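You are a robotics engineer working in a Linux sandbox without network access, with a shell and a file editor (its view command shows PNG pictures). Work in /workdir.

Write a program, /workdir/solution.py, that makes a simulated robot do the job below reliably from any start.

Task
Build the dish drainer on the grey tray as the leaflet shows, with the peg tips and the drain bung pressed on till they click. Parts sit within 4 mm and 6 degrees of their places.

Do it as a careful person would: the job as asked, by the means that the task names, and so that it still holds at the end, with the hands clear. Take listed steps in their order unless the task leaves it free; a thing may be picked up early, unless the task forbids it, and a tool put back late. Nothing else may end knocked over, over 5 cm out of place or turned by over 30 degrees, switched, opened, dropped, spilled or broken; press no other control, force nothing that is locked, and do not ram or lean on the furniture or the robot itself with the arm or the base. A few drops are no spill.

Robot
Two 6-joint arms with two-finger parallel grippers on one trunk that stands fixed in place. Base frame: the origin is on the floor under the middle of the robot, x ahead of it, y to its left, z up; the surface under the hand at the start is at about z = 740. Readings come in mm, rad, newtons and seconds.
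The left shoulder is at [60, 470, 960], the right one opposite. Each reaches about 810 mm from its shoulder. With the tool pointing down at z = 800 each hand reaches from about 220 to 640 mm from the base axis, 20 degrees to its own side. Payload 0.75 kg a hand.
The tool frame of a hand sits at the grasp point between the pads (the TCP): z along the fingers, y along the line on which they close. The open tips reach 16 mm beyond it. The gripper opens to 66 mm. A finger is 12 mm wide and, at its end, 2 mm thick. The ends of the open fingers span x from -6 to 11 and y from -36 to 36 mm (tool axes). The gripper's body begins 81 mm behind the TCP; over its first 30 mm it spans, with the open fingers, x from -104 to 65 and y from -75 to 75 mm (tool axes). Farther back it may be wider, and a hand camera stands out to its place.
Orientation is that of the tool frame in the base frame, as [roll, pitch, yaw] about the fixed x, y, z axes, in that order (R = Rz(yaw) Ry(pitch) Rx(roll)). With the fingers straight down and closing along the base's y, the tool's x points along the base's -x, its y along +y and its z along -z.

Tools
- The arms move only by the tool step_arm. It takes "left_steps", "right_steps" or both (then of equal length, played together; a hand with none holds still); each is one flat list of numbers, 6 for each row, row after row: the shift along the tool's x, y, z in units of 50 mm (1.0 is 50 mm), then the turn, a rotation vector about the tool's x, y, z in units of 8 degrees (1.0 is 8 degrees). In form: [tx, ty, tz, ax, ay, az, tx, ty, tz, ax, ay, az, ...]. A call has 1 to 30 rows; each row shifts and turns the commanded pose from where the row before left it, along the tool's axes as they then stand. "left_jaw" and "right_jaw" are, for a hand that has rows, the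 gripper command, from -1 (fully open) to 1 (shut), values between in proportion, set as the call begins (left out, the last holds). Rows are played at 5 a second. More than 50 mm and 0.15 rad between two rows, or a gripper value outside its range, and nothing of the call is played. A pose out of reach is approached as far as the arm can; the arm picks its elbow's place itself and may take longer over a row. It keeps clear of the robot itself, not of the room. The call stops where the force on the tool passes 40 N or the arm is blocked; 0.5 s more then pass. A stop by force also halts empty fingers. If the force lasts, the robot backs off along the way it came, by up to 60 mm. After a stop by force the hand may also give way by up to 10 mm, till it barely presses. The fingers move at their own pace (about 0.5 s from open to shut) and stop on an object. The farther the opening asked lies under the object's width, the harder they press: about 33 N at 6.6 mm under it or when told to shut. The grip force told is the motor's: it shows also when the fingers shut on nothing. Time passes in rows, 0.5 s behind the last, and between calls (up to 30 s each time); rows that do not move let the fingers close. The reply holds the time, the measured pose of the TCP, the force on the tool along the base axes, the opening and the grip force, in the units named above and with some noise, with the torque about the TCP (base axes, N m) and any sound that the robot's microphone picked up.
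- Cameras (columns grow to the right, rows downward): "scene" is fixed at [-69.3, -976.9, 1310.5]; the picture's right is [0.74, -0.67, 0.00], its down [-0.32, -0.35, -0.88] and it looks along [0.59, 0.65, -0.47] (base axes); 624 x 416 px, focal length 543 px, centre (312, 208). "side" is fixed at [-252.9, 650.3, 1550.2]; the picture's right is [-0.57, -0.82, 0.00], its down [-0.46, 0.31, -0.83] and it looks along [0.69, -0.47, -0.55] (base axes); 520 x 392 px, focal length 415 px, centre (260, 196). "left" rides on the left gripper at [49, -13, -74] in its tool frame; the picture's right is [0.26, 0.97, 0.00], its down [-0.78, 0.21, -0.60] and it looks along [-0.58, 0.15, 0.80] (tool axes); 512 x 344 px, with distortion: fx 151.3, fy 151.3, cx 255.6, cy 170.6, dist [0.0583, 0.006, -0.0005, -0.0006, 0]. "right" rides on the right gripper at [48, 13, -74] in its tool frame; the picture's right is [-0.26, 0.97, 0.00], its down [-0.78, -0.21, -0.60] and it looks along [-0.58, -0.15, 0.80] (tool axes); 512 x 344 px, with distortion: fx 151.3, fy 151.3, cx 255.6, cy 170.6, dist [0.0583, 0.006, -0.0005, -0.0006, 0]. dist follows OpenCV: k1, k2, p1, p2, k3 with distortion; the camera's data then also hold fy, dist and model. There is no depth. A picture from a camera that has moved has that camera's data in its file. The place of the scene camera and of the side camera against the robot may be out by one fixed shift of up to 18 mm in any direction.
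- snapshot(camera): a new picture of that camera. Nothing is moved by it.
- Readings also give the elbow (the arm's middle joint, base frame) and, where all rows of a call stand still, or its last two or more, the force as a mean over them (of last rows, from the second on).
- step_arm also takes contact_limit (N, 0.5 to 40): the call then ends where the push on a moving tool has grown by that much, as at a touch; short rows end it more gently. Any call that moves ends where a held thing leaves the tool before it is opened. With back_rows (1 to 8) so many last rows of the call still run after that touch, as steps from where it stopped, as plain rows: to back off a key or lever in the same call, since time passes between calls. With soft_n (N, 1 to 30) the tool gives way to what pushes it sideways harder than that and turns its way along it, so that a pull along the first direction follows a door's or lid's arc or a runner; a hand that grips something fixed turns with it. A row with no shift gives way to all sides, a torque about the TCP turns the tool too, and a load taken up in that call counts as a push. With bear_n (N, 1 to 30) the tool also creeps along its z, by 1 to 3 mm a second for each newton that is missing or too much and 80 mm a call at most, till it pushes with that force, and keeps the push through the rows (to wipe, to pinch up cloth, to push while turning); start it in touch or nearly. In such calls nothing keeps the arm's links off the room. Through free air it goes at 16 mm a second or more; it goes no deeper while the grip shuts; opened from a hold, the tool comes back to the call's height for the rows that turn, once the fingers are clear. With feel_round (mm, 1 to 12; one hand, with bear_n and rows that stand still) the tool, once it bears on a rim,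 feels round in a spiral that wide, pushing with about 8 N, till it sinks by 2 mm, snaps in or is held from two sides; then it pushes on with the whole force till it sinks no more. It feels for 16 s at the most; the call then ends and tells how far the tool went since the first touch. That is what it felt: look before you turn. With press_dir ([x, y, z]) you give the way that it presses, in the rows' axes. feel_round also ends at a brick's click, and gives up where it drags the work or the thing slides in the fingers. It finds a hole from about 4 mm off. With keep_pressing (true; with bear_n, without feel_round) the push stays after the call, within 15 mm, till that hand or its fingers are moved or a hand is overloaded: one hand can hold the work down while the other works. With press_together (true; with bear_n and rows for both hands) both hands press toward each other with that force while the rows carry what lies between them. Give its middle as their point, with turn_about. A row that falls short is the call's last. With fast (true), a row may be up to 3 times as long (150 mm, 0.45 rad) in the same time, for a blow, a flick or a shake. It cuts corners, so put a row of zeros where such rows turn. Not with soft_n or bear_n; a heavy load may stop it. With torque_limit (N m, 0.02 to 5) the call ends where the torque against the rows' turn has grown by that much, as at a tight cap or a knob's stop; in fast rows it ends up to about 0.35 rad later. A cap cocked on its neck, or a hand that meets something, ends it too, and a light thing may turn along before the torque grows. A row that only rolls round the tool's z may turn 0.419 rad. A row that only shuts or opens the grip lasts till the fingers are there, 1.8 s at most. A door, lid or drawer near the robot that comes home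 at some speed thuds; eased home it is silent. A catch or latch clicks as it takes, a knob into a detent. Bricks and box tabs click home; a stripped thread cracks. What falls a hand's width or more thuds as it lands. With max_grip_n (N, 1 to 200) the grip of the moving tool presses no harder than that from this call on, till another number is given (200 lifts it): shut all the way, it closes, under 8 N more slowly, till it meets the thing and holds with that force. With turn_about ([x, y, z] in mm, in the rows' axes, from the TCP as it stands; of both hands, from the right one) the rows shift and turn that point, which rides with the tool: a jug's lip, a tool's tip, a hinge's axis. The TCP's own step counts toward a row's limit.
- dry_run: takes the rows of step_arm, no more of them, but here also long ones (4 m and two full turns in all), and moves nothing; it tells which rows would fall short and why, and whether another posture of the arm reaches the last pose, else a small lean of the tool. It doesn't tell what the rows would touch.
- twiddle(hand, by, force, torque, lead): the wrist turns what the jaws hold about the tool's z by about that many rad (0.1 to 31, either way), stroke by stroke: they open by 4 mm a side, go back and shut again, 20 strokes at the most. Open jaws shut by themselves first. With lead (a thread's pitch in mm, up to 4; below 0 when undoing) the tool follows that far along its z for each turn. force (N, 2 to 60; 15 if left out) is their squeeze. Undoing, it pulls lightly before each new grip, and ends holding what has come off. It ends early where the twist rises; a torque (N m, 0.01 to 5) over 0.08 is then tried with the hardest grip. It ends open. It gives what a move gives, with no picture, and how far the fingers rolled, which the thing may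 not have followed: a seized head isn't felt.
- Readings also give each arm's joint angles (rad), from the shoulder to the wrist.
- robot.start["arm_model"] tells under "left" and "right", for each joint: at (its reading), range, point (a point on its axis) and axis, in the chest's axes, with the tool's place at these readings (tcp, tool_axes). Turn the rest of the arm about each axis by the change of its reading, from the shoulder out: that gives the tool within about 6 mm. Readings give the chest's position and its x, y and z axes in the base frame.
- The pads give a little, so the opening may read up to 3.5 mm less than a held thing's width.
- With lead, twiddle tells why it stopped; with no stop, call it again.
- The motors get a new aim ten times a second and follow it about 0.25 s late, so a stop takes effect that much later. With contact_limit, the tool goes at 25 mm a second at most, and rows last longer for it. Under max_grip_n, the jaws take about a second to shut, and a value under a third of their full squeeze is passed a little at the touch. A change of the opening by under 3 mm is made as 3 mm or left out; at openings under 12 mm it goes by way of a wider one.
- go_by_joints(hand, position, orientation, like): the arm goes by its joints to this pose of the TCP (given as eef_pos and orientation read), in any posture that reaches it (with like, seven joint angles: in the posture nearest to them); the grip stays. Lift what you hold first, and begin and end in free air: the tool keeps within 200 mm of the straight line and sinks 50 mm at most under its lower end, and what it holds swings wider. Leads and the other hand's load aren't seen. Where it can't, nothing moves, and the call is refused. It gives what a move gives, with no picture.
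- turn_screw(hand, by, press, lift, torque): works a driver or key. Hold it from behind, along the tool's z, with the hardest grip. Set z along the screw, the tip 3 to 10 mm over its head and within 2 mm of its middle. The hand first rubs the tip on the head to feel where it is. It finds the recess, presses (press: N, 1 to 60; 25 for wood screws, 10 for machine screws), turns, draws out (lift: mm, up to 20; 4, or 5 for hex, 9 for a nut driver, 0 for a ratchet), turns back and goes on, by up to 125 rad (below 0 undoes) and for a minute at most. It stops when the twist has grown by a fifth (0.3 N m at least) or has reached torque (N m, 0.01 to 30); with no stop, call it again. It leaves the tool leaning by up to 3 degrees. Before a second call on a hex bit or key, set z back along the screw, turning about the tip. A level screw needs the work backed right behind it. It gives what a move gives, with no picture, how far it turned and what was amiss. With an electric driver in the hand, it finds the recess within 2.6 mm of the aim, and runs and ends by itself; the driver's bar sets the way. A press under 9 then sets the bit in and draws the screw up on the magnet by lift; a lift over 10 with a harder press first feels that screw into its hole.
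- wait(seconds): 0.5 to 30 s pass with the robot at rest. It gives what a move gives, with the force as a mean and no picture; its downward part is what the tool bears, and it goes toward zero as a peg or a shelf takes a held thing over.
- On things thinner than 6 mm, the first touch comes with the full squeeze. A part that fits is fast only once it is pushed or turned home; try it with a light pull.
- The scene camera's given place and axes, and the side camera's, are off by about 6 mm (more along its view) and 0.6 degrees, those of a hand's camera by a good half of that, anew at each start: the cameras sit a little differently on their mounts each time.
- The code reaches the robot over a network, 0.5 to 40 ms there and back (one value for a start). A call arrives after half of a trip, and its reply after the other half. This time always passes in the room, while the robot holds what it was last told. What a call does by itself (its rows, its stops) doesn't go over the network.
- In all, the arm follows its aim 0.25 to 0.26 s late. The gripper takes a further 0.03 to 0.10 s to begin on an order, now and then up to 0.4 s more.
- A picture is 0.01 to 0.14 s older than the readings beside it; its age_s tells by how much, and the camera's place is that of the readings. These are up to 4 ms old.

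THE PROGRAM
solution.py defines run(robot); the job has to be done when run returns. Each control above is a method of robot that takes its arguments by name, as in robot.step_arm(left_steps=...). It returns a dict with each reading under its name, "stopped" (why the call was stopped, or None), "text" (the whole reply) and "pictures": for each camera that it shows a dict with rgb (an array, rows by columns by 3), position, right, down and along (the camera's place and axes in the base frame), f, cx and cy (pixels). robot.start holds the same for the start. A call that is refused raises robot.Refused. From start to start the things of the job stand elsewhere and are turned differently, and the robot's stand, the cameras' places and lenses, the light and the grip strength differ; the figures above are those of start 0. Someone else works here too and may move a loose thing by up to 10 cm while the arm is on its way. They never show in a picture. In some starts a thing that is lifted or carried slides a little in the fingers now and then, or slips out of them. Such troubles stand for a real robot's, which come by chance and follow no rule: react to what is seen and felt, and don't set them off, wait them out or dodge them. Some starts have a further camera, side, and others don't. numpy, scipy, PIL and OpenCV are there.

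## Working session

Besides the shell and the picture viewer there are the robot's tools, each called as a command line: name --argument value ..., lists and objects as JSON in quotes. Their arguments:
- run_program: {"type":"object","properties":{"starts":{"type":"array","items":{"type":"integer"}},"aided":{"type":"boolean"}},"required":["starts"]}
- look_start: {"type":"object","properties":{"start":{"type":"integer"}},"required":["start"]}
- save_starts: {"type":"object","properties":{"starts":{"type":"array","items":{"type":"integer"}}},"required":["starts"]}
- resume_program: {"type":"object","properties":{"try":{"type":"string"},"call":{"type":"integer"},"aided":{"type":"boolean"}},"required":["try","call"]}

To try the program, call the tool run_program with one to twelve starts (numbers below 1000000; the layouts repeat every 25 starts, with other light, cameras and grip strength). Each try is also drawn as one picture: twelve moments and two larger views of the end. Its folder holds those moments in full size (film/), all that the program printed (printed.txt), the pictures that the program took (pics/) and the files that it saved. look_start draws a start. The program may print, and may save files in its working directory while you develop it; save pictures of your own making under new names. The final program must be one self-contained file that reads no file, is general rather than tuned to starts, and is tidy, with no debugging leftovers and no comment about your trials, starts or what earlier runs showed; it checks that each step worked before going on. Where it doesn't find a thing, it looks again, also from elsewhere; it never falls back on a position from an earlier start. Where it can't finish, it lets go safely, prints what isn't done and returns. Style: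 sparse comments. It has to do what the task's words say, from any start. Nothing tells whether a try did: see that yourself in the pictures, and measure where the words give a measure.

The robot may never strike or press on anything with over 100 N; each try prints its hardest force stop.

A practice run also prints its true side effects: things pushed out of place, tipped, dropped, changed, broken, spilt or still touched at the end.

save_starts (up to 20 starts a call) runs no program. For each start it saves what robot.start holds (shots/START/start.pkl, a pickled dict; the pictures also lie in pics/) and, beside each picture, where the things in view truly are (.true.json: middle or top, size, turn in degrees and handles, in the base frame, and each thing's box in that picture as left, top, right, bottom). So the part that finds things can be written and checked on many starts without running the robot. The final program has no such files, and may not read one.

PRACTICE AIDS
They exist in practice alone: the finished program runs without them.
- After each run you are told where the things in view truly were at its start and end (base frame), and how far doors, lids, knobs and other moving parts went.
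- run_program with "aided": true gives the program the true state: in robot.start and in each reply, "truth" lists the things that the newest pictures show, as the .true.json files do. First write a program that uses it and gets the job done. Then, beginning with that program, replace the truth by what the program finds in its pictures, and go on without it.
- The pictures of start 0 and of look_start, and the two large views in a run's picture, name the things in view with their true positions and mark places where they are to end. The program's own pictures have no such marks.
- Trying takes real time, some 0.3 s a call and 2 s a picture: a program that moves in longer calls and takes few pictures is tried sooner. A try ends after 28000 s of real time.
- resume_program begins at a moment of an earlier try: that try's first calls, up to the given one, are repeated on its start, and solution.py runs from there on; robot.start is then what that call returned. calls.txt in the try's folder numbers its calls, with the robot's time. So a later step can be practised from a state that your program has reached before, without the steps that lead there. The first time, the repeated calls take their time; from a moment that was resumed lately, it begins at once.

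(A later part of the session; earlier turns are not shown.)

```bash
cd /workdir; cat dev/src/j_moves.py; cat dev/ed.py; cat dev/exp/e3.py
```

```text
SWEEPS = {'right': [((-176, -280, 240), 0, 0, 0), ((-86, -250, 210), 15, 15, 0), ((-86, -110, 230), 70, 25, 60),
                    ((-245, -200, 190), 30, 0, 0), ((-255, -400, 190), 0, 0, 0), ((-136, -380, 160), -80, 10, -60),
                    ((-250, -600, 190), -20, 0, 0), ((-46, -560, 190), 20, 15, 0), ((20, -700, 190), 0, 20, -10),
                    ((-190, -680, 160), 0, 15, -90)],
          'left': [((-176, 80, 250), 0, 0, 0), ((-96, 80, 230), -30, 25, -30), ((-226, 0, 210), -70, 10, -70),
                   ((-255, -60, 200), -10, 0, 0), ((-156, 170, 210), 50, 20, -20), ((-250, 130, 180), 0, 0, 0)]}
SQUEEZE = {'tip': 6, 'bung': 7, 'cup': 9}
SLIDE = [3, 0.3, 3, 0.02, 0.12, 0.02]
CREEP = np.array([0.1, 0.05, 0.1, 0.003, 0.015, 0.003])
NUDGE = [3, 3, 0.3, 0.002, 0.002, 0.025]


class Setback(Exception):
    """A step did not work and is to be tried afresh."""


class Mover(Planner):
    """Single moves, looks and searches."""

    def checked(self, arm, reply):
        """Notices a lost load and a stopped move."""
        thing = arm.held
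        if thing and arm.width < 0.4 * arm.grip.width:
            self.let_go(arm)
            thing.lost = True
            raise Setback(f'the {thing.kind} slipped out')
        if reply['stopped']:
            raise Setback('a move was stopped')

    def travel(self, arm, T, opening=None):
        for care in (1, 0.4, 0.1):
            path = self.route(arm, arm.links.solve(T), max(arm.width, opening or 0), care)
            if path:
                return self.checked(arm, arm.follow(path, opening))
        if T is arm.home or norm(arm.T[:3, 3] - arm.home[:3, 3]) < 60:
            raise Setback('no clear way')
        self.travel(arm, arm.home)
        self.travel(arm, T, opening)

    def glide(self, arm, T, step=12):
        self.checked(arm, arm.follow(arm.line(arm.T, T, step)))

    def jaws(self, arm, opening, force=200):
        return arm.play(arm.aim[None], opening, max_grip_n=force)

    def park(self, arm):
        if norm(arm.T[:3, 3] - arm.home[:3, 3]) > 60:
            self.travel(arm, arm.home, None if arm.held else OPEN)

    def make_room(self, arm, point):
        """Parks the other arm if it is near the point."""
        other = self.other(arm)
        if np.sign(other.links.shoulder[1]) * (other.T[1, 3] - point[1]) < 330:
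            self.park(other)

    def take_up(self, arm, thing, grip):
        """Enters in the map that the shut fingers hold the thing."""
        ideal, pinch = inv(grip.T), EZ * grip.depth
        local = inv(arm.T) @ thing.T @ nearest_turn(thing, arm.T @ ideal).T
        slide = pinch - carry(ideal @ inv(local), pinch)
        thing.attach(arm, pose(slide * [1, 0, 1]) @ ideal, [1, 0.6, 1, 0.03, 0.04, 0.03], pinch)
        arm.held, arm.grip, arm.misses = thing, grip, 0
        self.handled.add(thing.kind)

    def let_go(self, arm):
        """Enters in the map that the held thing is loose again."""
        thing, arm.held = arm.held, None
        local, thing.shape = inv(self.mat.T) @ thing.T, SHAPES[thing.kind]
        thing.attach(self.mat, local, [1.5, 1.5, 1.5, 0.02, 0.02, 0.02], local[:3, 3])

    def refit(self, view, thing, sigma):
        """Fits a thing that may have shifted, with all on it: where it was, or farther off if that matches clearly better."""
        things, before = self.family([thing]), self.save()
        self.fit(view, things)
        plain, fitted, results = quality(things), self.save(), [(t.match, t.shown) for t in things]
        if plain > 0.9 and thing.parent not in self.arms:
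            return
        self.restore(before)
        thing.loosen(sigma)
        if not self.register(view, things, 1.15, max(plain + 0.07, 0.66), 1 + (plain < 0.8)):
            self.restore(fitted if plain > 0.55 else before)
            for t, result in zip(things, results):
                t.match, t.shown = result

    def amiss(self, thing, least, showing=0):
        """If enough of a thing and all on it should have shown in the last picture, and did not match."""
        things = self.family([thing])
        return sum(t.shown for t in things) >= showing and quality(things) < least

    def look(self, arm, *unsure):
        """Corrects the map by a new picture. Loose things that no longer match are sought nearby, or else noted as lost."""
        view = arm.snapshot()
        self.tray.loosen([0.15, 0.15, 0, 0, 0, 0.0007])
        for thing in self.things:
            thing.match = thing.shown = 0
            if thing.parent in self.arms and thing.kind in SQUEEZE:
                thing.shape = squeezed(thing.kind, min(thing.parent.width / thing.parent.grip.width + 0.07, 1))
        known = [self.mat] + self.known(self.family(unsure))
        before = self.save()
        self.fit(view, known)
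        odd = [t for t in known if t.parent is self.mat and self.amiss(t, 0.58, 14 + t.shape.size / 8)
               and norm(middle(t) - view.camera.T[:3, 3]) < 250 + t.shape.size / 2]
        if odd:
            self.restore(before)
            self.fit(view, [t for t in known if t not in self.family(odd)])
        for thing in odd + list(unsure):
            self.refit(view, thing, SLIDE if thing.parent in self.arms else NUDGE)
        for thing in odd:
            thing.lost = self.amiss(thing, 0.35 if thing is self.holder else 0.5)
        return view

    def visit(self, arm, T):
        """Goes to a pose for a look; tells if it could."""
        if strain(arm, T) < NEVER and self.scene(arm).gap(loaded(arm, OPEN), T) > 15:
            try:
                self.travel(arm, T, None if arm.held else OPEN)
                return True
            except Setback:
                self.back_off(arm)
        return False

    def call_viewer(self, arm):
        """Brings the other hand up to watch the arm's load, since one camera cannot tell well how far off a thing is."""
        T = self.side_view(arm)
        return self.other(arm) if T is not None and self.visit(self.other(arm), T) else None

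    def tour(self, arm, poses, look):
        """Goes to those poses that it can, and returns what look gives at each."""
        views = []
        for T in poses:
            T = arm.links.tool(arm.nearest(T))
            with contextlib.suppress(Setback):
                self.make_room(arm, T[:3, 3])
                if self.visit(arm, T):
                    views.append(look())
        return views

    def sweep(self, arm, scatter, look):
        """Pictures of the arm's side of the mat."""
        jitter = scatter * self.random.normal(size=(len(SWEEPS[arm.hand]), 3))
        return self.tour(arm, [hand_pose(carry(self.mat.T, np.add(place, (20 * x, 40 * y, 0))), yaw + 40 * turn, lean, toward)
                               for (place, yaw, lean, toward), (x, y, turn) in zip(SWEEPS[arm.hand], jitter)], look)

    def views_of(self, point, distance, count, *unsure):
        """Frozen views of a point from different sides, taken by the arm that is best placed."""
        arm = min(self.arms, key=lambda arm: norm(point - arm.links.shoulder) + 120 * bool(arm.held))
        bearing = np.arctan2(*(point - arm.links.shoulder)[1::-1]) / DEG
        poses, scene, body = [], self.scene(), loaded(arm, OPEN)
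        for turn in self.random.uniform(-15, 15) + np.array([0, -55, 55, -25, 25, -90, 90]):
            for lean, far in itertools.product((8, 25, 42), (0, 50, 100)):
                T = hand_pose(point, bearing + turn, lean, bearing + turn / 2) @ pose((-28, 0, -distance - far))
                if len(poses) < count and strain(arm, T) < 8 and scene.gap(body, T) > 20 and T[2, 3] > 800:
                    poses.append(T)
                    break
        return self.tour(arm, poses, lambda: self.freeze(self.look(arm, *unsure)))

    def confirm(self, thing, views):
        """Takes close pictures of where a lost thing seems to be, and tells if it is there."""
        point, thing.lost = middle(thing), True
        close = self.views_of(point, 45 + 0.45 * thing.shape.size, 2)
        views += close
        reach = 25 + 0.7 * thing.shape.size
        mosaic = Mosaic(close, point - reach, point + reach, cell_for(thing))
        thing.lost = not close or self.find(thing, mosaic, 1.05 if thing.kind in SNAPPING else 0.85) < 0.66
        return not thing.lost

    def search_in(self, thing, views, low, high, mosaic=None):
        """Seeks a lost thing in the views; what is small or not plain is checked from close by."""
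        for _ in range(3):
            fitness = self.find(thing, mosaic or Mosaic(views, low, high, cell_for(thing)))
            thing.lost, mosaic = fitness < 0.85 or thing.kind in SNAPPING, None
            if not thing.lost or fitness < 0.3 or self.confirm(thing, views):
                break
        return not thing.lost

    def locate(self, thing):
        """Finds a lost thing: near where it was, or else anywhere."""
        point, reach = np.r_[middle(thing)[:2], MAT_Z], 130 + 0.6 * thing.shape.size
        views = self.views_of(point, 130 + 0.2 * thing.shape.size, 3)
        if views and self.search_in(thing, views, point - reach, point + reach):
            return True
        for arm in self.arms:
            views += self.sweep(arm, 1, lambda: self.freeze(self.look(arm)))
        return self.search_in(thing, views, self.mat.T[:2, 3] + SEARCH_LOW, self.mat.T[:2, 3] + SEARCH_HIGH)

    def back_off(self, arm):
        """Gets a hand out of touch after a mishap."""
        arm.anchor()
        if self.scene(arm).gap(loaded(arm, arm.width), arm.T) < 12:
            goal = raised(arm.T, 35) if arm.held else arm.T @ BACK
            arm.follow(arm.line(arm.T, arm.links.tool(arm.nearest(goal)), 10))
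            arm.anchor()

    def survey(self):
        """Learns the errors of both arms and finds all parts."""
        self.find_bench()
        pictures = {}
        for arm in self.arms:
            arm.anchor()
        for arm in self.arms:
            pictures[arm] = self.sweep(arm, 0, arm.snapshot)
            self.find_mount(arm, pictures[arm])
            self.calibrate(arm, pictures[arm], [self.mat, self.holder])

        def views(things):
            return [view for arm in self.arms for view in self.calibrate(arm, pictures[arm], things)]

        low, high = self.mat.T[:2, 3] + SEARCH_LOW, self.mat.T[:2, 3] + SEARCH_HIGH
        frozen = views([self.mat, self.holder])
        self.tray = self.unseen('tray')
        if self.search_in(self.tray, frozen, low, high) or self.locate(self.tray):
            self.tray.loosen([2, 2, 0, 0, 0, 0.01])
            frozen = views(self.family([self.mat]))
        mosaic = Mosaic(list(frozen), low, high)
        for kind, count in LOOSE.items():
            for _ in range(count):
                self.search_in(self.unseen(kind), frozen, low, high, mosaic)

    def unseen(self, kind):
        thing = Thing(self, kind, self.mat, pose((-120, -350, 0)), np.ones(6))
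        thing.lost = True
        return thing


def cell_for(thing):
    return 4 if thing.kind in ('tray', 'holder') else 2.5
def sub(f,a,b):
    import glob
    p=f if '/' in f else glob.glob('/workdir/dev/src/'+f+'*.py')[0]; s=open(p).read(); assert s.count(a)==1,(f,s.count(a),a); open(p,'w').write(s.replace(a,b))
class Stop(Exception): pass
def run(robot):
    tap=Tap(robot); w=Builder(tap); t0=time.time(); S=[]
    def trace(*a):
        tap.note(*map(plain,a))
        if a[0]=='setback': S.append(a[1])
        if a[0] in('setback','plan') and (len(S)>=10 or tap.n>1500 or time.time()-t0>3500): raise Stop
    w.trace=trace
    try: w.build(); w.finish()
    except Stop: print('stopped early')
    except Exception as e:
        import traceback; tap.note('error',traceback.format_exc()); print('ERR',repr(e))
    tap.note('end',state(w)); tap.dump(); print('done',sum(s.part is not None for s in w.steps),'setbacks',len(S),'calls',tap.n,'cpu',round(time.process_time()),'wall',round(time.time()-t0))
```

```bash
cd /workdir; cat dev/src/i_plan.py
```

```text
PLAY = 13.0
BACK = pose(-EZ * 45)
BADLY, NEVER = 25, 1e3
CRUISE_Z = 850
WAYS = [(pose([EZ * up, -EZ * back]), wanted, most) for up, back, wanted, most in (
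    (0, 0, 5, NEVER), (0, 20, 7, NEVER), (20, 0, 10, NEVER), (0, 45, 12, NEVER), (60, 0, 18, 4), (50, 45, 18, 4))]


@functools.lru_cache(None)
def hand_solid(opening):
    return Solid(hand_parts(opening))


def blindness(arm, kind, grip):
    """How far out, in mm, the foot of a thing that is held so may still be after a look."""
    marks, mount, pinch = SHAPES[kind].marks, arm.camera.local, EZ * grip.depth
    back = inv(grip.T @ mount)
    seen, pixels, normals, weight, _ = arm.lens.trace(marks, back)
    weight *= ~hidden(0 * EZ, seen, hand_parts(grip.width, inv(mount), 2)[1:] + [placed(kind, back, -0.3)])
    push = arm.lens.pushes(seen, pixels, normals) @ mount[:3, :3].T
    rows = np.hstack([push, cross(carry(mount, seen) - pinch, push)])
    rows -= weight @ rows / (weight.sum() + 3)
    cov = inv(np.diag(1 / np.square([2, 0.5, 2, 0.04, 0.06, 0.04])) + rows.T * weight @ rows / 1.6 ** 2)
    feet = carry(inv(grip.T), marks[marks[:, 2] < 1, :3][::4]) - pinch
    moves = [grip.T[:2, :3] @ np.hstack([np.eye(3), cross(np.eye(3), foot).T]) for foot in feet]
    return np.sqrt(max(np.trace(move @ cov @ move.T) for move in moves))


def clumsiness(arm, kind, grip):
    """The cost of a grip for fitting a thing: its foot has to be seen, and a push must not turn it in the fingers."""
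    if 'rail' in kind:
        return 0
    lever = norm(carry(grip.T, EZ * grip.depth)[:2])
    eye = (grip.T @ arm.camera.local)[:3, 3]
    blind = min(12 * max(blindness(arm, kind, grip) - 1.25, 0) ** 2, 30)
    if kind == 'hoop':  # best seen from high over the near leg and a little aside; from far aside the legs mirror the rail
        blind += 0.22 * max(abs(eye[0]) - 70, 0) + 0.15 * np.clip(150 - eye[2], 0, 70)
        blind += 5 * max(1 - abs(eye[1]) / 26, 0) + min(70 * max(abs(eye[1]) / max(eye[2], 1) - 0.27, 0), 15)
    return blind + (lever / 22) ** 2 + 8 * max(0.8 - unit(eye)[2], 0) * (kind in SNAPPING)


def slippage(arm):
    """The cost of how far the held thing has slid and turned in the fingers."""
    thing, pinch = arm.held, pose(EZ * arm.grip.depth)
    point = inv(thing.local) @ pinch
    shift, turn = offset(arm.grip.T @ pinch, point)
    by_the_top = thing.kind in SNAPPING and point[2, 3] > thing.shape.marks[:, 2].max()
    return ((norm(shift) / 6) ** 2 + (norm(turn) / 0.15) ** 2) * ('rail' not in thing.kind) + BADLY * by_the_top


@functools.lru_cache(None)
def usual_clumsiness(arm, kind):
    return [clumsiness(arm, kind, grip) for grip in GRIPS[kind]]


def make_grips(kind, depth, spots, rolls, leans, plays=(PLAY,)):
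    """Ways to pinch a thing. A spot is a point, the axis round which the hand may roll, the width there and a cost."""
    grips, body = [], Solid([placed(kind, pose())])
    for (point, axis, width, cost), roll, lean, play in itertools.product(spots, rolls, leans, plays):
        T = pose(point, np.multiply(axis, roll * DEG)) @ pose(turn=EY * lean * DEG) @ DOWN @ pose(-EZ * depth)
        opening = min(width + play, OPEN)
        if min(body.gap(hand_solid(opening), T @ pose(-EZ * back)) for back in (0, 15)) > 1.5 and body.gap(hand_solid(width), T) > -1:
            slant = min(abs(lean), 180 - abs(lean))
            cost += (PLAY - play) / 3 + (slant / (45 if kind in SNAPPING else 60)) ** 2 + max(lean, 0) / 60 * (lean < 90) + (kind == 'hoop') * (roll / 35) ** 2
            grips.append(SimpleNamespace(T=T, width=width, opening=opening, cost=cost, depth=depth))
    return grips


def round_grips(kind, depth, *spots):
    return make_grips(kind, depth, [(EZ * z, EX, width, cost) for z, width, cost in spots], [0], range(-165, 181, 15),
                      (PLAY, PLAY / 2) if kind in SNAPPING else (PLAY,))


def rail_grips(kind, width, height):
    return [grip for depth, cost in ((9, 0), (13, 1), (17.5, 2.5)) for grip in make_grips(
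        kind, depth, [((x, 0, height / 2), EX, width, cost + (x / 45) ** 2) for x in (0, -30, 30, -60, 60)],
        (0, 90, 180, 270), range(-45, 46, 15))]


def hoop_grips():
    """The hand may roll round a straight part of the wire; on a bend the pads would twist the hoop into their own plane."""
    bar = [((x, 0, 88), EX, 6, abs(x) / 18) for x in (0, -18, 18, 9)]
    bends = [((41.2 * side, 0, 81.2), unit(EX - EZ * side), 6, 1.5) for side in (1, -1)]
    legs = [((48 * side, 0, 56), EZ, 6, 1.5) for side in (1, -1)]
    return [grip for depth, spots, rolls, leans in (
        (7, bar[:3], range(-60, 61, 20), range(-75, 76, 15)), (7, bar[2:], (-50, -40, -30, -20, 20, 30, 40, 50), (-23, -8)),
        (7, bar[::2] + bar[3:], (-50, -30, 30, 50), (-15, 0)), (7, bends, [0], range(-75, 76, 10)),
        (7, legs, range(-60, 61, 15), (-75, -60, -45, -35, -25, 25, 35, 45, 60, 75)),
        (14.8, bar[:3] + bends + legs, (-90, 90), range(-45, 46, 15))) for grip in make_grips('hoop', depth, spots, rolls, leans)]


GRIPS = {'hoop rail': rail_grips('hoop rail', 22, 22), 'peg rail': rail_grips('peg rail', 26, 24), 'hoop': hoop_grips(),
         'peg': round_grips('peg', 9, (102, 12, 0.8), (72, 12, 0.4), (44, 12, 0)) + round_grips('peg', 12, (85, 12, 3), (50, 12, 3)),
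         'tip': round_grips('tip', 11, (8, 20, 0), (11, 20, 0.6)), 'bung': round_grips('bung', 11.5, (17.5, 12, 0), (7, 24, 3)),
         'cup': round_grips('cup', 8, (56, 56, 0), (40, 56, 0.3)), 'strainer': round_grips('strainer', 11, (84, 16, 0))}
TURNS = {kind: pose(turn=EZ * np.linspace(0, FULL, 2 if kind in ('hoop', 'hoop rail', 'peg rail') else 24, endpoint=False)[:, None])
         for kind in GRIPS}
MEETINGS = pose(np.array(list(itertools.product((340, 420), (-50, 0, 50), (950, 1010))))[np.arange(900) % 12],
                Rotation.random(900, random_state=1).as_rotvec())
MAT_SPOTS = np.array([(x, y, 0.0) for x in range(-215, 40, 35) for y in range(-700, 100, 35)])
HOLDER_SPOTS = np.array([(-87, y, 22.0) for y in (-70, 0, 70)])
QUARTERS = about(2, np.arange(4) * np.pi / 2)
STOPS = {kind: [(T, T) for T in QUARTERS[:1 + ('rail' in kind)] @ ways[0][0]] for kind, ways in RESTS.items()}  # as let go, as it then lies
for snapping in SNAPPING:
    STOPS[snapping] += [(T, T) for T in QUARTERS @ RESTS[snapping][-1][0]] + [(T, pose()) for T in QUARTERS @ lying(snapping, EX * 30 * DEG)]
STANDPOINTS = np.array([(bearing, slope, distance, bearing + turn, lean) for bearing, slope, distance, turn, lean in itertools.product(
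    range(0, 360, 20), (12, 26, 40), (140, 180, 230, 290), (-25, 0, 25), (25, 45, 65)) if 55 < slope + lean < 95])
SIGHTS = np.array([hand_pose(0 * EZ, 0, 90 - slope, bearing)[:3, 2] * distance for bearing, slope, distance, _, _ in STANDPOINTS])
GAZES = np.array([hand_pose(0 * EZ, yaw, lean, yaw) for _, _, _, yaw, lean in STANDPOINTS])


def nearest_turn(thing, T):
    """The turn about its own axis that leaves a thing as it is and brings pose T nearest to its pose."""
    yaw = np.arctan2(*(inv(T) @ thing.T)[1::-1, 0])
    return pose(turn=EZ * (yaw if len(TURNS[thing.kind]) > 2 else np.pi * np.round(yaw / np.pi)))


def strain(arm, tools):
    """How awkward tool poses are for an arm; NEVER if it cannot take them."""
    links = arm.links
    q = links.solve(tools)
    reach = norm(tools[..., :3, 3] - tools[..., :3, 2] * links.palm - links.shoulder)
    spare = np.minimum(q - links.low, links.high - q).min(-1)
    cost = (np.maximum(reach - 520, 0) / 60) ** 2 + (np.maximum(0.55 - spare, 0) / 0.35) ** 2 + 0.1 * q[..., 3] ** 2 + 0.04 * q[..., 5] ** 2
    cost += (np.maximum(reach - 585, 0) / 6) ** 2 + (np.maximum(0.22 - spare, 0) / 0.05) ** 2
    return np.where((reach < 597) & (spare > 0.1), cost, NEVER)


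def loaded(arm, opening):
    return Solid(hand_parts(opening) + ([placed(arm.held.kind, arm.held.local)] if arm.held else []))


def present_grip(arm):
    return SimpleNamespace(**{**vars(arm.grip), 'T': inv(arm.held.local)})


def crowding(gap, wanted=5, most=NEVER):
    return most if gap < 1.2 else 1.25 * max(1 - gap / wanted, 0) ** 2


def raised(T, height):
    return pose(EZ * height) @ T


class Planner(World):
    """Finds grips, hand-overs and routes that keep clear of everything."""

    def __init__(self, robot):
        super().__init__(robot)
        self.whim, self.worn = 0, collections.Counter()  # added costs, so that a failed plan is not made again

    def scene(self, arm=None, without=()):
        """All that the arm could touch; with no arm, all but the hands and their loads."""
        loads = [a.held for a in self.arms if arm in (a, None)]
        things = [t for t in self.things if t.margin < 0 and t not in loads and t not in without and not t.lost]
        hands = [part for other in self.arms if arm not in (other, None) for part in other.parts()]
        return Solid(things + hands + [placed('room', self.mat.T), placed('stand', pose())])

    def offers(self, arm, thing, T, rise, grips=None, besides=0):
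        """For each grip on the thing at pose T: what it costs the arm, besides other costs, and the tool's best pose."""
        grips, scene = grips or GRIPS[thing.kind], self.scene(without=[thing])
        tools = T @ TURNS[thing.kind] @ np.array([grip.T for grip in grips])[:, None]
        awkward = np.max([strain(arm, t) for t in (tools, tools @ BACK, raised(tools, rise))], 0) + NEVER * (tools[..., 2, 2] > -0.2)
        awkward += np.reshape(besides, (-1, 1))
        costs, best = np.full(len(grips), NEVER), tools[:, 0].copy()
        for i, grip in enumerate(grips):
            for j in np.argsort(awkward[i]):
                tool, cost = tools[i, j], awkward[i, j]
                if cost >= costs[i]:
                    break
                for way, wanted, most in WAYS:
                    if cost < costs[i]:
                        cost += crowding(scene.gap(hand_solid(grip.opening), way[0] @ tool @ way[1]), wanted, most)
                if cost < costs[i]:
                    costs[i], best[i] = cost, tool
        return costs + [grip.cost + self.worn[arm, id(grip)] for grip in grips] + self.whim * self.random.random(len(grips)), best

    def passes(self, kind, giver, holds, giving, taking):
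        """Yields hand-overs, cheapest pairs of grips first: cost, the giver's grip's number, and how the thing is passed."""
        grips, turns, scene = GRIPS[kind], TURNS[kind][::1 + (len(TURNS[kind]) > 2)], self.scene()
        taker = self.other(giver)
        mine, theirs = np.argsort(giving)[:min((giving < NEVER).sum(), 140)], np.argsort(taking)[:min((taking < NEVER).sum(), 60)]
        if not len(mine) or not len(theirs):
            return
        between = inv(np.array([holds[i].T for i in mine]))[:, None, None] @ turns @ np.array([grips[k].T for k in theirs])[:, None]
        costs = giving[mine, None, None] + taking[theirs, None] + 2 * np.maximum(between[..., 2, 2] + 0.3, 0) ** 2
        costs += NEVER * (between[..., 2, 2] > 0.5)
        for flat in np.argsort(costs, axis=None)[:min((costs < NEVER).sum(), 3000)]:
            at = np.unravel_index(flat, costs.shape)
            i, k = mine[at[0]], theirs[at[1]]
            gap = hand_solid(holds[i].opening).gap(hand_solid(grips[k].opening), between[at])
            if gap < 3:
                continue
            first = MEETINGS @ pose(-between[at][:3, 3] / 2)
            second = first @ between[at]
            awkward = sum(np.maximum(strain(arm, t), strain(arm, t @ BACK)) for arm, t in ((giver, first), (taker, second)))
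            awkward += 0.5 * (1 - (first @ inv(holds[i].T))[:, 2, 2])
            for j in np.argsort(awkward)[:min((awkward < NEVER).sum(), 4)]:
                load = Solid(hand_parts(OPEN) + [placed(kind, inv(holds[i].T))])
                if min(scene.gap(load, first[j]), scene.gap(hand_solid(OPEN), second[j])) > 25:
                    passing = SimpleNamespace(taker=taker, grip=grips[k], giving=first[j], taking=second[j])
                    yield costs[at] + awkward[j] + max(14 - gap, 0) ** 2 / 60, i, passing
                    break

    def plan(self, thing, goal, rise):
        """The cheapest way to get the thing to the goal: who takes it how, and a first hand-over or stop if needed."""
        setting = {arm: self.offers(arm, thing, goal, rise, None, usual_clumsiness(arm, thing.kind))[0] for arm in self.arms}
        holder = next((arm for arm in self.arms if arm.held is thing), None)
        starts = [SimpleNamespace(arm=holder, grips=[present_grip(holder)], costs=np.zeros(1), tools=[holder.T])] if holder else [
            SimpleNamespace(arm=arm, grips=GRIPS[thing.kind], costs=costs, tools=tools)
            for arm in self.arms for costs, tools in [self.offers(arm, thing, thing.T, 30)] if costs.min() < NEVER]
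        best = SimpleNamespace(cost=NEVER)
        for enough, ways in ((0, self.straight), (5, self.passed), (9, self.relayed), (20, self.passed_twice), (40, self.cleared)):
            for start in starts if best.cost > enough else ():
                for cost, i, more in ways(thing, start, goal, rise, setting):
                    if cost < best.cost:
                        best = SimpleNamespace(cost=cost, arm=start.arm, grip=start.grips[i], tool=start.tools[i], **more)
        return best if best.cost < NEVER else None

    def straight(self, thing, start, goal, rise, setting):
        arm, onward = start.arm, setting[start.arm]
        if arm.held:
            onward = self.offers(arm, thing, goal, rise, start.grips, clumsiness(arm, thing.kind, arm.grip) + slippage(arm) + 12 * arm.misses)[0]
        yield (start.costs + onward).min(), np.argmin(start.costs + onward), {}

    def passed(self, thing, start, goal, rise, setting):
        other = self.other(start.arm)
        if thing.kind not in ('tip', 'bung'):
            for cost, i, passing in itertools.islice(self.passes(thing.kind, start.arm, start.grips, start.costs, setting[other]), 20):
                yield cost + 3, i, dict(passing=passing)

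    def passed_twice(self, thing, start, goal, rise, setting):
        own = np.array([grip.cost for grip in GRIPS[thing.kind]])
        if thing.kind not in ('tip', 'bung'):
            for cost, i, passing in itertools.islice(self.passes(thing.kind, start.arm, start.grips, start.costs, own), 12):
                for back in itertools.islice(self.passes(thing.kind, passing.taker, [passing.grip], np.zeros(1), setting[start.arm]), 1):
                    yield cost + back[0] + 6, i, dict(passing=passing)

    def spots(self, thing):
        """Places on the mat and on the packing block, and the room that the thing would have round it at each."""
        low, high = carry(self.mat.T, MAT_SPOTS), carry(self.holder.T, HOLDER_SPOTS)
        others = Solid(self.known([thing]))
        room = np.r_[others.distance(low + EZ * 3), Solid(self.known([thing, self.holder])).distance(high + EZ * 3)]
        spots = np.vstack([low, high])
        return spots, np.minimum(room, 0.7 * others.distance(spots + EZ * 75)) - norm(np.ptp(thing.shape.probes[:, :2], axis=0)) / 2

    def free_stops(self, thing, arms, stops):
        """Yields for each spot, the best for these arms first, those of the stops there that are clear of all else."""
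        spots, room = self.spots(thing)
        far = np.max([norm(spots - arm.links.shoulder) for arm in arms], 0).clip(480) - room.clip(max=60) + 150 * (room < 25)
        others, body = Solid(self.known([thing]) + [placed('stand', pose())]), Solid([placed(thing.kind, pose())])
        for j in np.argsort(far):
            bearing = np.arctan2(*(spots[j] - arms[-1].links.shoulder)[1::-1]) if thing.kind in ROUND else 0
            free = [(T, rest) for T, rest in pose(spots[j], EZ * bearing) @ np.array(stops)
                    if room[j] > 25 or (others.gap(body, T) > 15 and self.on_mat(carry(T, body.probes[:, :3])).min() > 0)]
            if free:
                yield free

    def relayed(self, thing, start, goal, rise, setting):
        """Ways that lay the thing down at a free spot, from where either arm goes on."""
        for taker in [arm for arm in self.arms if setting[arm].min() < NEVER and thing.kind not in ('hoop', 'peg')]:
            for T, rest in sum(itertools.islice(self.free_stops(thing, [start.arm, taker], STOPS[thing.kind]), 3), []):
                costs = self.offers(start.arm, thing, T, 30, start.grips, start.costs)[0]
                if costs.min() < NEVER:
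                    onward = self.offers(taker, thing, rest, 30, None, setting[taker])[0]
                    yield costs.min() + onward.min() + 4 + 3 * (T != rest).any(), np.argmin(costs), dict(stop=T, rest=rest)

    def cleared(self, thing, start, goal, rise, setting):
        """Ways that only get the thing out into the open, and as upright as can be."""
        stops = [(T, T) for rest, _ in RESTS[thing.kind] for T in about(2, np.arange(6) * FULL / 6) @ rest]
        for T, _ in sum(itertools.islice(self.free_stops(thing, [start.arm], stops), 2 * (min(map(min, setting.values())) < NEVER)), []):
            costs = self.offers(start.arm, thing, T, 30, start.grips, start.costs)[0]
            yield costs.min() + 40 - 5 * T[2, 2], np.argmin(costs), dict(stop=T, rest=T)

    def side_view(self, arm):
        """The pose from which the other hand best sees the foot of what the arm holds move along the arm's own line of sight."""
        viewer, thing, scene = self.other(arm), arm.held, self.scene()
        point, holding = carry(thing.T, EZ * 8), Solid(arm.parts() + [thing])
        across = unit(np.cross(thing.T[:3, 2], point - arm.camera.T[:3, 3]))
        blind = np.cross(across, thing.T[:3, 2])
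        tools = pose(point - SIGHTS) @ GAZES @ pose(-viewer.camera.local[:3, 3])
        awkward, hope = 0.4 * strain(viewer, tools), (dot(SIGHTS, SIGHTS) / 150 / (np.abs(SIGHTS @ across) + 1)) ** 2
        best, view = SimpleNamespace(cost=14, tool=None), copy.copy(viewer.lens)
        for i in np.argsort(awkward + hope)[:300]:
            if awkward[i] + hope[i] < best.cost and min(scene.gap(hand_solid(OPEN), tools[i]), holding.gap(hand_solid(OPEN), tools[i]) - 12) > 22:
                view.camera, view.blockers = SimpleNamespace(T=tools[i] @ viewer.camera.local), arm.parts(4) + hand_parts(OPEN, tools[i], 3)[1:]
                marks = self.visible(view, [thing])[thing]
                seen, pixels, normals, weight, _ = view.trace(marks, inv(view.camera.T) @ thing.T)
                weight *= (marks[:, 2] < 40) * (view.pushes(seen, pixels, normals) @ (blind @ view.camera.T[:3, :3])) ** 2
                shows = weight.sum() if thing.kind in ROUND + ('peg',) else 2 * min(weight @ (marks[:, 0] * side > 0) for side in (1, -1))
                cost = awkward[i] + hope[i] + 3 / (shows + 0.01)
                if cost < best.cost:
                    best = SimpleNamespace(cost=cost, tool=tools[i], i=i, shows=shows)
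        self.trace('side', best.cost, *([STANDPOINTS[best.i], best.shows] if best.tool is not None else []))
        return best.tool

    def route(self, arm, goal, opening, care):
        """Joint angles that lead the hand and its load to the goal's, clear of the scene, or None."""
        body, scene, links = loaded(arm, opening), self.scene(arm), arm.links
        ends = links.tool(np.array([arm.q, goal]))
        room = [min(scene.gap(body, T), 25) for T in ends]

        def lowest(tools):
            return (carry(tools, body.probes[:, :3])[..., 2] - body.probes[:, 3]).min(-1)

        def clear(path):
            tools = links.tool(np.array(path))
            away = norm(tools[:, :3, 3] - ends[:, None, :3, 3])
            aside = norm(tools[:, :2, 3] - ends[:, None, :2, 3])
            high = lowest(tools) > np.minimum((lowest(ends)[:, None] + 0.7 * care * aside - 25).min(0), CRUISE_Z)
            needed = np.minimum((np.array(room)[:, None] + 0.2 * care * (away - 25).clip(0) - 3).min(0), 6 + 16 * care)
            return high.all() and all(scene.gap(body, T) > least for T, least in zip(tools, needed))

        def stops(T, q):
            vias = [(up + back, arm.nearest(raised(T, up) @ pose(-EZ * back)))
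                    for up, back in ((50, 0), (40, 50), (100, 0), (90, 70), (160, 30), (140, 120), (230, 100))]
            vias += [(200 + 500 * lift, q - np.eye(6)[1] * lift) for lift in (0.2, 0.45)]
            return [(0, q)] + [(cost, via) for cost, via in vias if strain(arm, links.tool(via)) < NEVER and clear(arm.swing(q, via, 15))]

        if clear(arm.swing(arm.q, goal, 15)):
            return arm.swing(arm.q, goal)
        pairs = itertools.product(stops(ends[0], arm.q), stops(ends[1], goal))
        for (_, a), (_, b) in sorted(pairs, key=lambda pair: pair[0][0] + pair[1][0])[1:]:
            if clear(arm.swing(a, b, 15)):
                return [q for start, end in ((arm.q, a), (a, b), (b, goal)) if start is not end for q in arm.swing(start, end)]
```

```bash
cd /workdir; cat dev/src/h_world.py dev/src/e_find.py
```

```text
DOWN = pose(turn=EY * np.pi)
HOOP_SLOTS = [pose((0, y, 4)) for y in range(-85, 86, 34)]
PEG_SLOTS = [pose((-126, y, 4)) for y in (-65, 0, 65)]
LOOSE = {'cup': 1, 'strainer': 1, 'peg rail': 1, 'hoop rail': 2, 'tip': 3, 'bung': 1}
SEARCH_LOW, SEARCH_HIGH = np.array([-360, -860]), np.array([190, 230])


def hand_pose(place, yaw=0, lean=0, toward=0):
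    """The tool pointing down, turned by yaw and then leaning its tip toward a bearing; in degrees."""
    axis = np.array([np.sin(toward * DEG), -np.cos(toward * DEG), 0])
    return pose(place, axis * lean * DEG) @ pose(turn=EZ * yaw * DEG) @ DOWN


def middle(thing):
    return carry(thing.T, thing.shape.middle)


def spine(kind):
    """Points well inside a thing."""
    return SHAPES[kind].middle + np.linspace(-70, 70, 5)[:, None] * EX * ('rail' in kind) + EZ * 43 * (kind == 'hoop')


def inside(T, points, low, high):
    """How far inside a rectangle of a level frame the points lie."""
    local = (points[..., :2] - T[:2, 3]) @ T[:2, :2]
    return np.minimum(local - low, high - local).min(-1)


class World(Chart):
    """The map of the robot, the bench and the parts."""

    def __init__(self, robot):
        super().__init__()
        self.robot, self.arms, self.handled, self.clicks = robot, [], set(), 0
        self.left, self.right = self.arms = [Arm(self, hand) for hand in ('left', 'right')]
        self.mat = self.holder = self.tray = None

    def picture(self, camera):
        return self.robot.snapshot(camera=camera)['pictures'][camera]

    def call(self, tool, **arguments):
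        reply = getattr(self.robot, tool)(**arguments)
        self.clicks += 'snap' in reply['text']
        for arm in self.arms:
            arm.read(reply)
        return reply

    def other(self, arm):
        return self.left if arm is self.right else self.right

    def parts(self, kind):
        return [thing for thing in self.things if thing.kind == kind]

    def family(self, things):
        """The things and all that rests on them."""
        carried = [t for t in self.things if t.parent in things and t not in things and not t.lost]
        return self.family(list(things) + carried) if carried else list(things)

    def known(self, without=()):
        """The loose things whose places are known."""
        found = self.family([self.mat] + [arm.held for arm in self.arms if arm.held])
        return [t for t in found[1:] if t not in without]

    def on_mat(self, points):
        return inside(self.mat.T, points, (D.mat_x0, D.mat_y0), (D.mat_x1, D.mat_y1))

    def over_tray(self, points):
        return inside(self.tray.T, points, (-D.rim_x, -D.rim_y), (D.rim_x, D.rim_y)) > 0

    def find_bench(self):
        picture = self.picture('scene')
        view = View(picture, SimpleNamespace(T=camera_pose(picture)))
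        T = Mosaic([view], (100, -950), (850, 550), 5).seek('bench', *RESTS['bench'][0], MAT_Z, 1)[0][1]
        self.mat = Thing(self, 'mat', None, T, [15, 15, 1, 0.0005, 0.0005, 0.015])
        self.holder = Thing(self, 'holder', self.mat, pose(), [0.7, 0.7, 0.1, 0.0005, 0.0005, 0.003])
        for kind, slots in (('hoop', HOOP_SLOTS), ('peg', PEG_SLOTS)):
            for T in slots:
                Thing(self, kind, self.holder, T, [0.5, 0.5, 0.2, 0.01, 0.01, 0.005])

    def freeze(self, view):
        """A view to seek things in: what the known things explain is left out."""
        shown = self.visible(view, [self.mat] + self.known())
        return view.frozen(self.mat, np.vstack([view.trace(marks, inv(view.camera.T) @ t.T)[1] for t, marks in shown.items()]))

    def calibrate(self, arm, views, things):
        """Learns an arm's errors from pictures it has taken, and returns those that agree with the map, frozen."""
        now, agreed = arm.reading, []
        for view in views:
            arm.turn_to(view.reading)
            if self.register(view, things):
                agreed.append(view)
        frozen = []
        for view in agreed:
            arm.turn_to(view.reading)
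            self.fit(view, things, spreads=(1.5, 1, 1), keep=False)
            frozen.append(self.freeze(view))
        arm.turn_to(now)
        return frozen

    def find_mount(self, arm, views):
        """Places the hand camera by the fingers, which stay sharp in the mean of its pictures."""
        view = copy.copy(views[0])
        view.rgb = sum(v.rgb / len(views) for v in views)
        return self.register(view, arm.fingers, good=1, least=0.55, tries=4)

    def best_views(self, thing, views, T, count):
        """The views that show most of a thing at that pose, and how much of it each would show."""
        shown = [2 * view.trace(thing.shape.marks[::2], inv(view.camera.T) @ T)[3].sum() for view in views]
        return {views[i]: shown[i] for i in np.argsort(shown)[::-1][:count] if shown[i] > 4}

    def judge(self, thing, views, T, tilt=0, parent=None):
        """Fits a thing near a guessed pose, and tells how well it matches."""
        sigma = [2.5, 2.5, 0.3, 0.001, 0.001, 0.03] + np.array([7, 7, 22, 1, 1, 0.3]) * tilt
        back = inv((parent or self.mat).T)
        thing.attach(parent or self.mat, back @ T, sigma, carry(back @ T, thing.shape.middle))
        results, views = [], self.best_views(thing, views, T, 4)
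        for view in views:
            moved = self.search(view, [thing], 700) if tilt and not results else None
            self.fit(view, [thing], moved, (3, 2, 1.5, 1))
            results.append(copy.copy(thing))
        dark = np.mean([view.darkness(thing) for view in views]) if thing.kind == 'bung' and views else 1
        return quality(results) * min(sum(result.shown for result in results) / (0.5 * sum(views.values()) + 1e-6), 1) * (0.4 + 0.6 * dark)

    def guesses(self, kind, mosaic, others):
        """Poses in which the mosaic may show a thing of that kind, the likeliest first, with a doubt for each."""
        if kind not in mosaic.guesses:
            mosaic.guesses[kind] = [
                [(score, 0.08 * (number > 0) + 0.04 * (height > 0), self.top_outward(kind, T))
                 for score, T in mosaic.seek(kind, rest, span, self.mat.T[2, 3] + height, 10, allowed) if score > 0]
                for number, (rest, span) in enumerate(RESTS[kind]) for height, allowed in self.floors(kind, mosaic.grid)]
        ranked = []
        for peaks in mosaic.guesses[kind]:
            free = [peak for peak in peaks if others.distance(carry(peak[2], spine(kind))).min() > 2]
            ranked += [(0.03 * rank + doubt * (1 + ('rail' in kind)) - score, doubt, T) for rank, (score, doubt, T) in enumerate(free)]
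        return [entry[1:] for entry in sorted(ranked, key=lambda entry: entry[0])]

    def floors(self, kind, grid):
        """The heights at which things can lie, and where."""
        on_table = (inside(self.mat.T, grid, (-305, -1200), (600, 1200)) > 0) & (kind not in ('tray', 'holder'))
        floors = [(0, self.on_mat(grid) > -15), (TABLE_Z - MAT_Z, on_table & (self.on_mat(grid) < 25))]
        if kind in self.handled:
            on_tray = self.over_tray(grid)
            floors += [(5, on_tray), (22, inside(self.holder.T, grid, (D.ho_x0, -D.ho_y), (D.ho_x1, D.ho_y)) > 0), (27, on_tray)]
        return [(height, allowed) for height, allowed in floors if allowed.any()]

    def top_outward(self, kind, T):
        """A rail on its side is taken to have rolled off the mat."""
        flipped = 'rail' in kind and np.diff(self.on_mat(carry(T, np.outer([-20, 40], EZ))))[0] > 1
        return T @ spin(EX * np.pi, SHAPES[kind].middle) if flipped and T[2, 2] < 0.5 else T

    def postures(self, thing, views, T):
        """Out of all the ways a round thing can lean, the likeliest at the place of pose T, with a doubt for each."""
        point, views = carry(T, thing.shape.middle), self.best_views(thing, views, T, 3)
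        shifts = np.mgrid[-6:7, -6:7, :1].reshape(3, -1).T * (1.2 + thing.shape.size / 30)
        found = []
        for (height, _), (rest, doubt) in itertools.product(self.floors(thing.kind, point[None]), LEANS[thing.kind]) if views else ():
            T = pose((*point[:2], self.mat.T[2, 3] + height)) @ rest
            votes, shown = map(sum, zip(*(view.votes(thing.kind, T, shifts, 1.6) for view in views)))
            found.append((votes.max() / (shown + 3) - doubt / 2, doubt, pose(shifts[votes.argmax()]) @ T))
        chosen = []
        for _, doubt, T in sorted(found, key=lambda entry: -entry[0]):
            if len(chosen) < 7 and all(T[:3, 2] @ other[:3, 2] < 0.95 or norm(T[:3, 3] - other[:3, 3]) > 7 for _, other in chosen):
                chosen.append((doubt, T))
        return chosen

    def find(self, thing, mosaic, enough=0.8):
        """Seeks a lost thing in all the ways it can lie, and leaves it where it matches best; returns how well."""
        others, results = Solid(self.known(self.family([thing])) + [placed('room', self.mat.T)]), []

        def weigh(doubt, T, tilt=0, parent=None):
            by_leaflet = thing.kind in SNAPPING and carry(inv(self.mat.T), T[:3, 3])[0] > 85
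            score = self.judge(thing, mosaic.views, T, tilt, parent) - doubt - 0.2 * by_leaflet
            free = parent or others.distance(carry(thing.T, spine(thing.kind))).min() > 0
            results.append((score * bool(free), thing.T, self.save()))

        def best():
            return max(results, key=lambda result: result[0])

        weigh(0, thing.T, 0.01, None if thing.parent is self.mat else thing.parent)
        for i, guess in enumerate(self.guesses(thing.kind, mosaic, others)[:10]):
            if i < 3 or best()[0] < 0.9:
                weigh(*guess)
        places = []
        for _, T, _ in sorted(results, key=lambda result: -result[0]) if thing.kind not in ('tray', 'holder') else ():
            if len(places) < 3 and all(norm(carry(T, thing.shape.middle) - carry(other, thing.shape.middle)) > 15 for other in places):
                places.append(T)
                if best()[0] < 0.95:
                    weigh(0.04 + 0.06 * (thing.kind not in ROUND) + 0.06 * (T[2, 2] < 0.8), T, 0.2)
        for T in places:
            for doubt, leaning in self.postures(thing, mosaic.views, T) if thing.kind in ROUND and best()[0] < enough else ():
                weigh(doubt, leaning, 0.08)
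            enough = min(enough, 0.8)
        self.restore(best()[2])
        thing.loosen([1, 1, 0, 0, 0, 0.01])
        return best()[0]
def lying(kind, turn):
    """The pose in which a thing, turned so, touches a surface at height 0."""
    T = pose(turn=turn)
    marks, probes = moved_marks(SHAPES[kind].marks, T), SHAPES[kind].probes
    lowest = min(marks[:, 2].min(), (carry(T, probes[:, :3])[:, 2] - probes[:, 3]).min())
    middle = (marks[:, :3].min(0) + marks[:, :3].max(0)) / 2
    return pose((-middle[0], -middle[1], -lowest)) @ T


RESTS = {kind: [(lying(kind, EX * tilt * DEG), span) for tilt, span in ways] for kind, ways in {
    'tray': [(0, FULL)], 'hoop rail': [(0, np.pi), (90, np.pi)], 'peg rail': [(0, np.pi), (90, np.pi)],
    'hoop': [(90, FULL)], 'peg': [(90, np.pi)], 'tip': [(0, 0), (180, 0), (90, FULL)], 'bung': [(0, 0), (180, 0), (90, FULL)],
    'cup': [(0, 0), (90, FULL)], 'strainer': [(0, 0), (100.5, FULL)]}.items()}
RESTS.update(bench=[(pose(), 30 * DEG)], holder=[(lying('holder', 0 * EX), 90 * DEG)])
SNAPPING = ('tip', 'bung')
ROUND = SNAPPING + ('cup', 'strainer')
LEANS = {kind: [(pose(turn=EZ * yaw) @ lying(kind, EX * tilt * DEG), 0.04 * (tilt > 0) + 0.2 * (tilt > 120 and kind not in SNAPPING))
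                for tilt in range(0, 181, 15) for yaw in np.linspace(0, FULL, int(23 * np.sin(tilt * DEG)) + 1, endpoint=False)]
         for kind in ROUND}
UNSEEN = 30
CHROMA = (np.eye(3) - 1 / 3) * np.sqrt(2) + 1 / (3 * np.sqrt(3))


def from_above(kind, rest, count):
    """Some of the edges that a thing at rest shows from above: points, outward bearings and tints."""
    marks, eye = SHAPES[kind].marks, np.array([1.0, 2, 1e4])
    points, along, tint, facing = outline(moved_marks(marks, rest), eye, EZ)
    shown = (facing > 0) & (np.abs(along[:, 2]) < 0.5) & ~hidden(eye, points, [placed(kind, rest, -0.3)])
    ways = (shown * np.sqrt(marks[:, 13]))[:, None] * along[:, :2] ** 2
    share = np.cumsum(ways @ ways.sum(0) ** -0.5)
    pick = np.searchsorted(share, (np.arange(count) + 0.5) / count * share[-1])
    return points[pick], np.arctan2(-along[pick, 0], along[pick, 1]), np.where('rail' in kind, BRIGHT, tint[pick])


class Mosaic:
    """The edges of some frozen views, laid on level planes, in which things are sought."""

    def __init__(self, views, low, high, cell=2.5):
        self.views, self.cell, self.layers, self.guesses = views, cell, {}, {}
        self.grid = np.moveaxis(np.mgrid[low[0]:high[0]:cell, low[1]:high[1]:cell], 0, -1).astype(np.float32)

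    def layer(self, z):
        """At each cell: the edges' mean doubled direction, their mean change of colour, and if it was seen."""
        if z not in self.layers:
            points = np.dstack([self.grid, np.full(self.grid.shape[:2], z, np.float32)])
            total, weights = np.zeros(points.shape[:2] + (14,), np.float32), np.zeros(points.shape[:2], np.float32)
            for view in self.views:
                seen = carry(inv(view.camera.T).astype(np.float32), points)
                pixels = view.project(seen).astype(np.float32)
                weight = cv2.remap(view.clear, pixels, None, cv2.INTER_NEAREST) * (seen[..., 2] > 20)
                if not weight.any():
                    continue
                weight = weight / (dot(seen, seen) / (view.focal[0] * (view.camera.T[2, 3] - z)) + 1) ** 3
                flat = cv2.remap(np.log(smoothed(view) + 40) @ CHROMA.astype(np.float32), pixels, None, cv2.INTER_LINEAR)
                flat = cv2.GaussianBlur(flat, (0, 0), 0.6)
                gx, gy = (cv2.Sobel(flat, cv2.CV_32F, i, 1 - i, scale=1 / 8) for i in (0, 1))
                xx, yy = dot(gx, gx)[..., None], dot(gy, gy)[..., None]
                faint, bold = (1 / np.sqrt(xx + yy + floor ** 2) for floor in (0.03, 0.2))
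                total += np.dstack([(xx - yy) * faint ** 2, 2 * dot(gx, gy)[..., None] * faint ** 2,
                                    gx * faint, gy * faint, gx * bold, gy * bold]) * weight[..., None]
                weights += weight
            self.layers[z] = np.moveaxis(total * 127 / (weights[..., None] + 1e-9), -1, 0).round().astype(np.int8, order='C'), weights > 0
        return self.layers[z]

    def response(self, z, bearing, tint):
        """From 0 to 255 at each cell: how much it is like an edge with that outward bearing and tint."""
        fields, seen = self.layer(z)

        def mixed(first, weights):
            return sum(field * np.float32(weight / 127) for field, weight in zip(fields[first:], weights))

        strength = np.maximum(mixed(0, [np.cos(2 * bearing), np.sin(2 * bearing)]), 0)
        agrees = mixed(8 if tint == RED else 2, -np.outer([np.cos(bearing), np.sin(bearing)], unit(TINTS[tint] @ CHROMA)).ravel())
        strength = agrees if tint == RED else strength * (0.8 if tint == ANY else np.clip(0.55 + 1.5 * agrees, 0.1, 1))
        return np.where(seen, np.uint8(strength.clip(0, 1) * 255), np.uint8(UNSEEN))

    def seek(self, kind, rest, span, floor, count, allowed=1):
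        """The likeliest poses of a thing that lies so on a surface at that height, with their scores."""
        points, bearings, tints = from_above(kind, rest, 120 if kind in ('tray', 'bench') else 56)
        radius = norm(points[:, :2]).max()
        pad, (rows, columns) = int(radius / self.cell) + 2, self.grid.shape[:2]
        heights = np.round((points[:, 2] + floor) / 4) * 4
        best, best_yaw, maps = np.zeros((rows, columns), np.float32), np.zeros((rows, columns), np.float32), {}
        for yaw in np.linspace(-span / 2, span / 2, int(span * radius / self.cell / 1.3) + 1, endpoint=False):
            cells = np.round(carry(pose(turn=EZ * yaw), points)[:, :2] / self.cell).astype(int) + pad
            total = np.zeros((rows, columns), np.uint16)
            for (i, j), z, sector, tint in zip(cells, heights, np.round((bearings + yaw) / FULL * 24) % 24, tints):
                if (z, sector, tint) not in maps:
                    maps[z, sector, tint] = np.pad(self.response(z, sector * FULL / 24, tint), pad, constant_values=UNSEEN)
                total += maps[z, sector, tint][i:i + rows, j:j + columns]
            best_yaw[total > best] = yaw
            np.maximum(best, total, out=best)
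        best *= allowed / np.float32(255 * len(points))
        found = []
        for _ in range(count):
            i, j = np.unravel_index(best.argmax(), best.shape)
            found.append((best[i, j], pose((*self.grid[i, j], floor), EZ * best_yaw[i, j]) @ rest))
            near = (self.grid - self.grid[i, j]) @ about(2, best_yaw[i, j])[:2, :2]
            best[(np.abs(near) < np.maximum(np.abs(points[:, :2]).max(0) * 0.6, 12)).all(-1)] = 0
        return found
```

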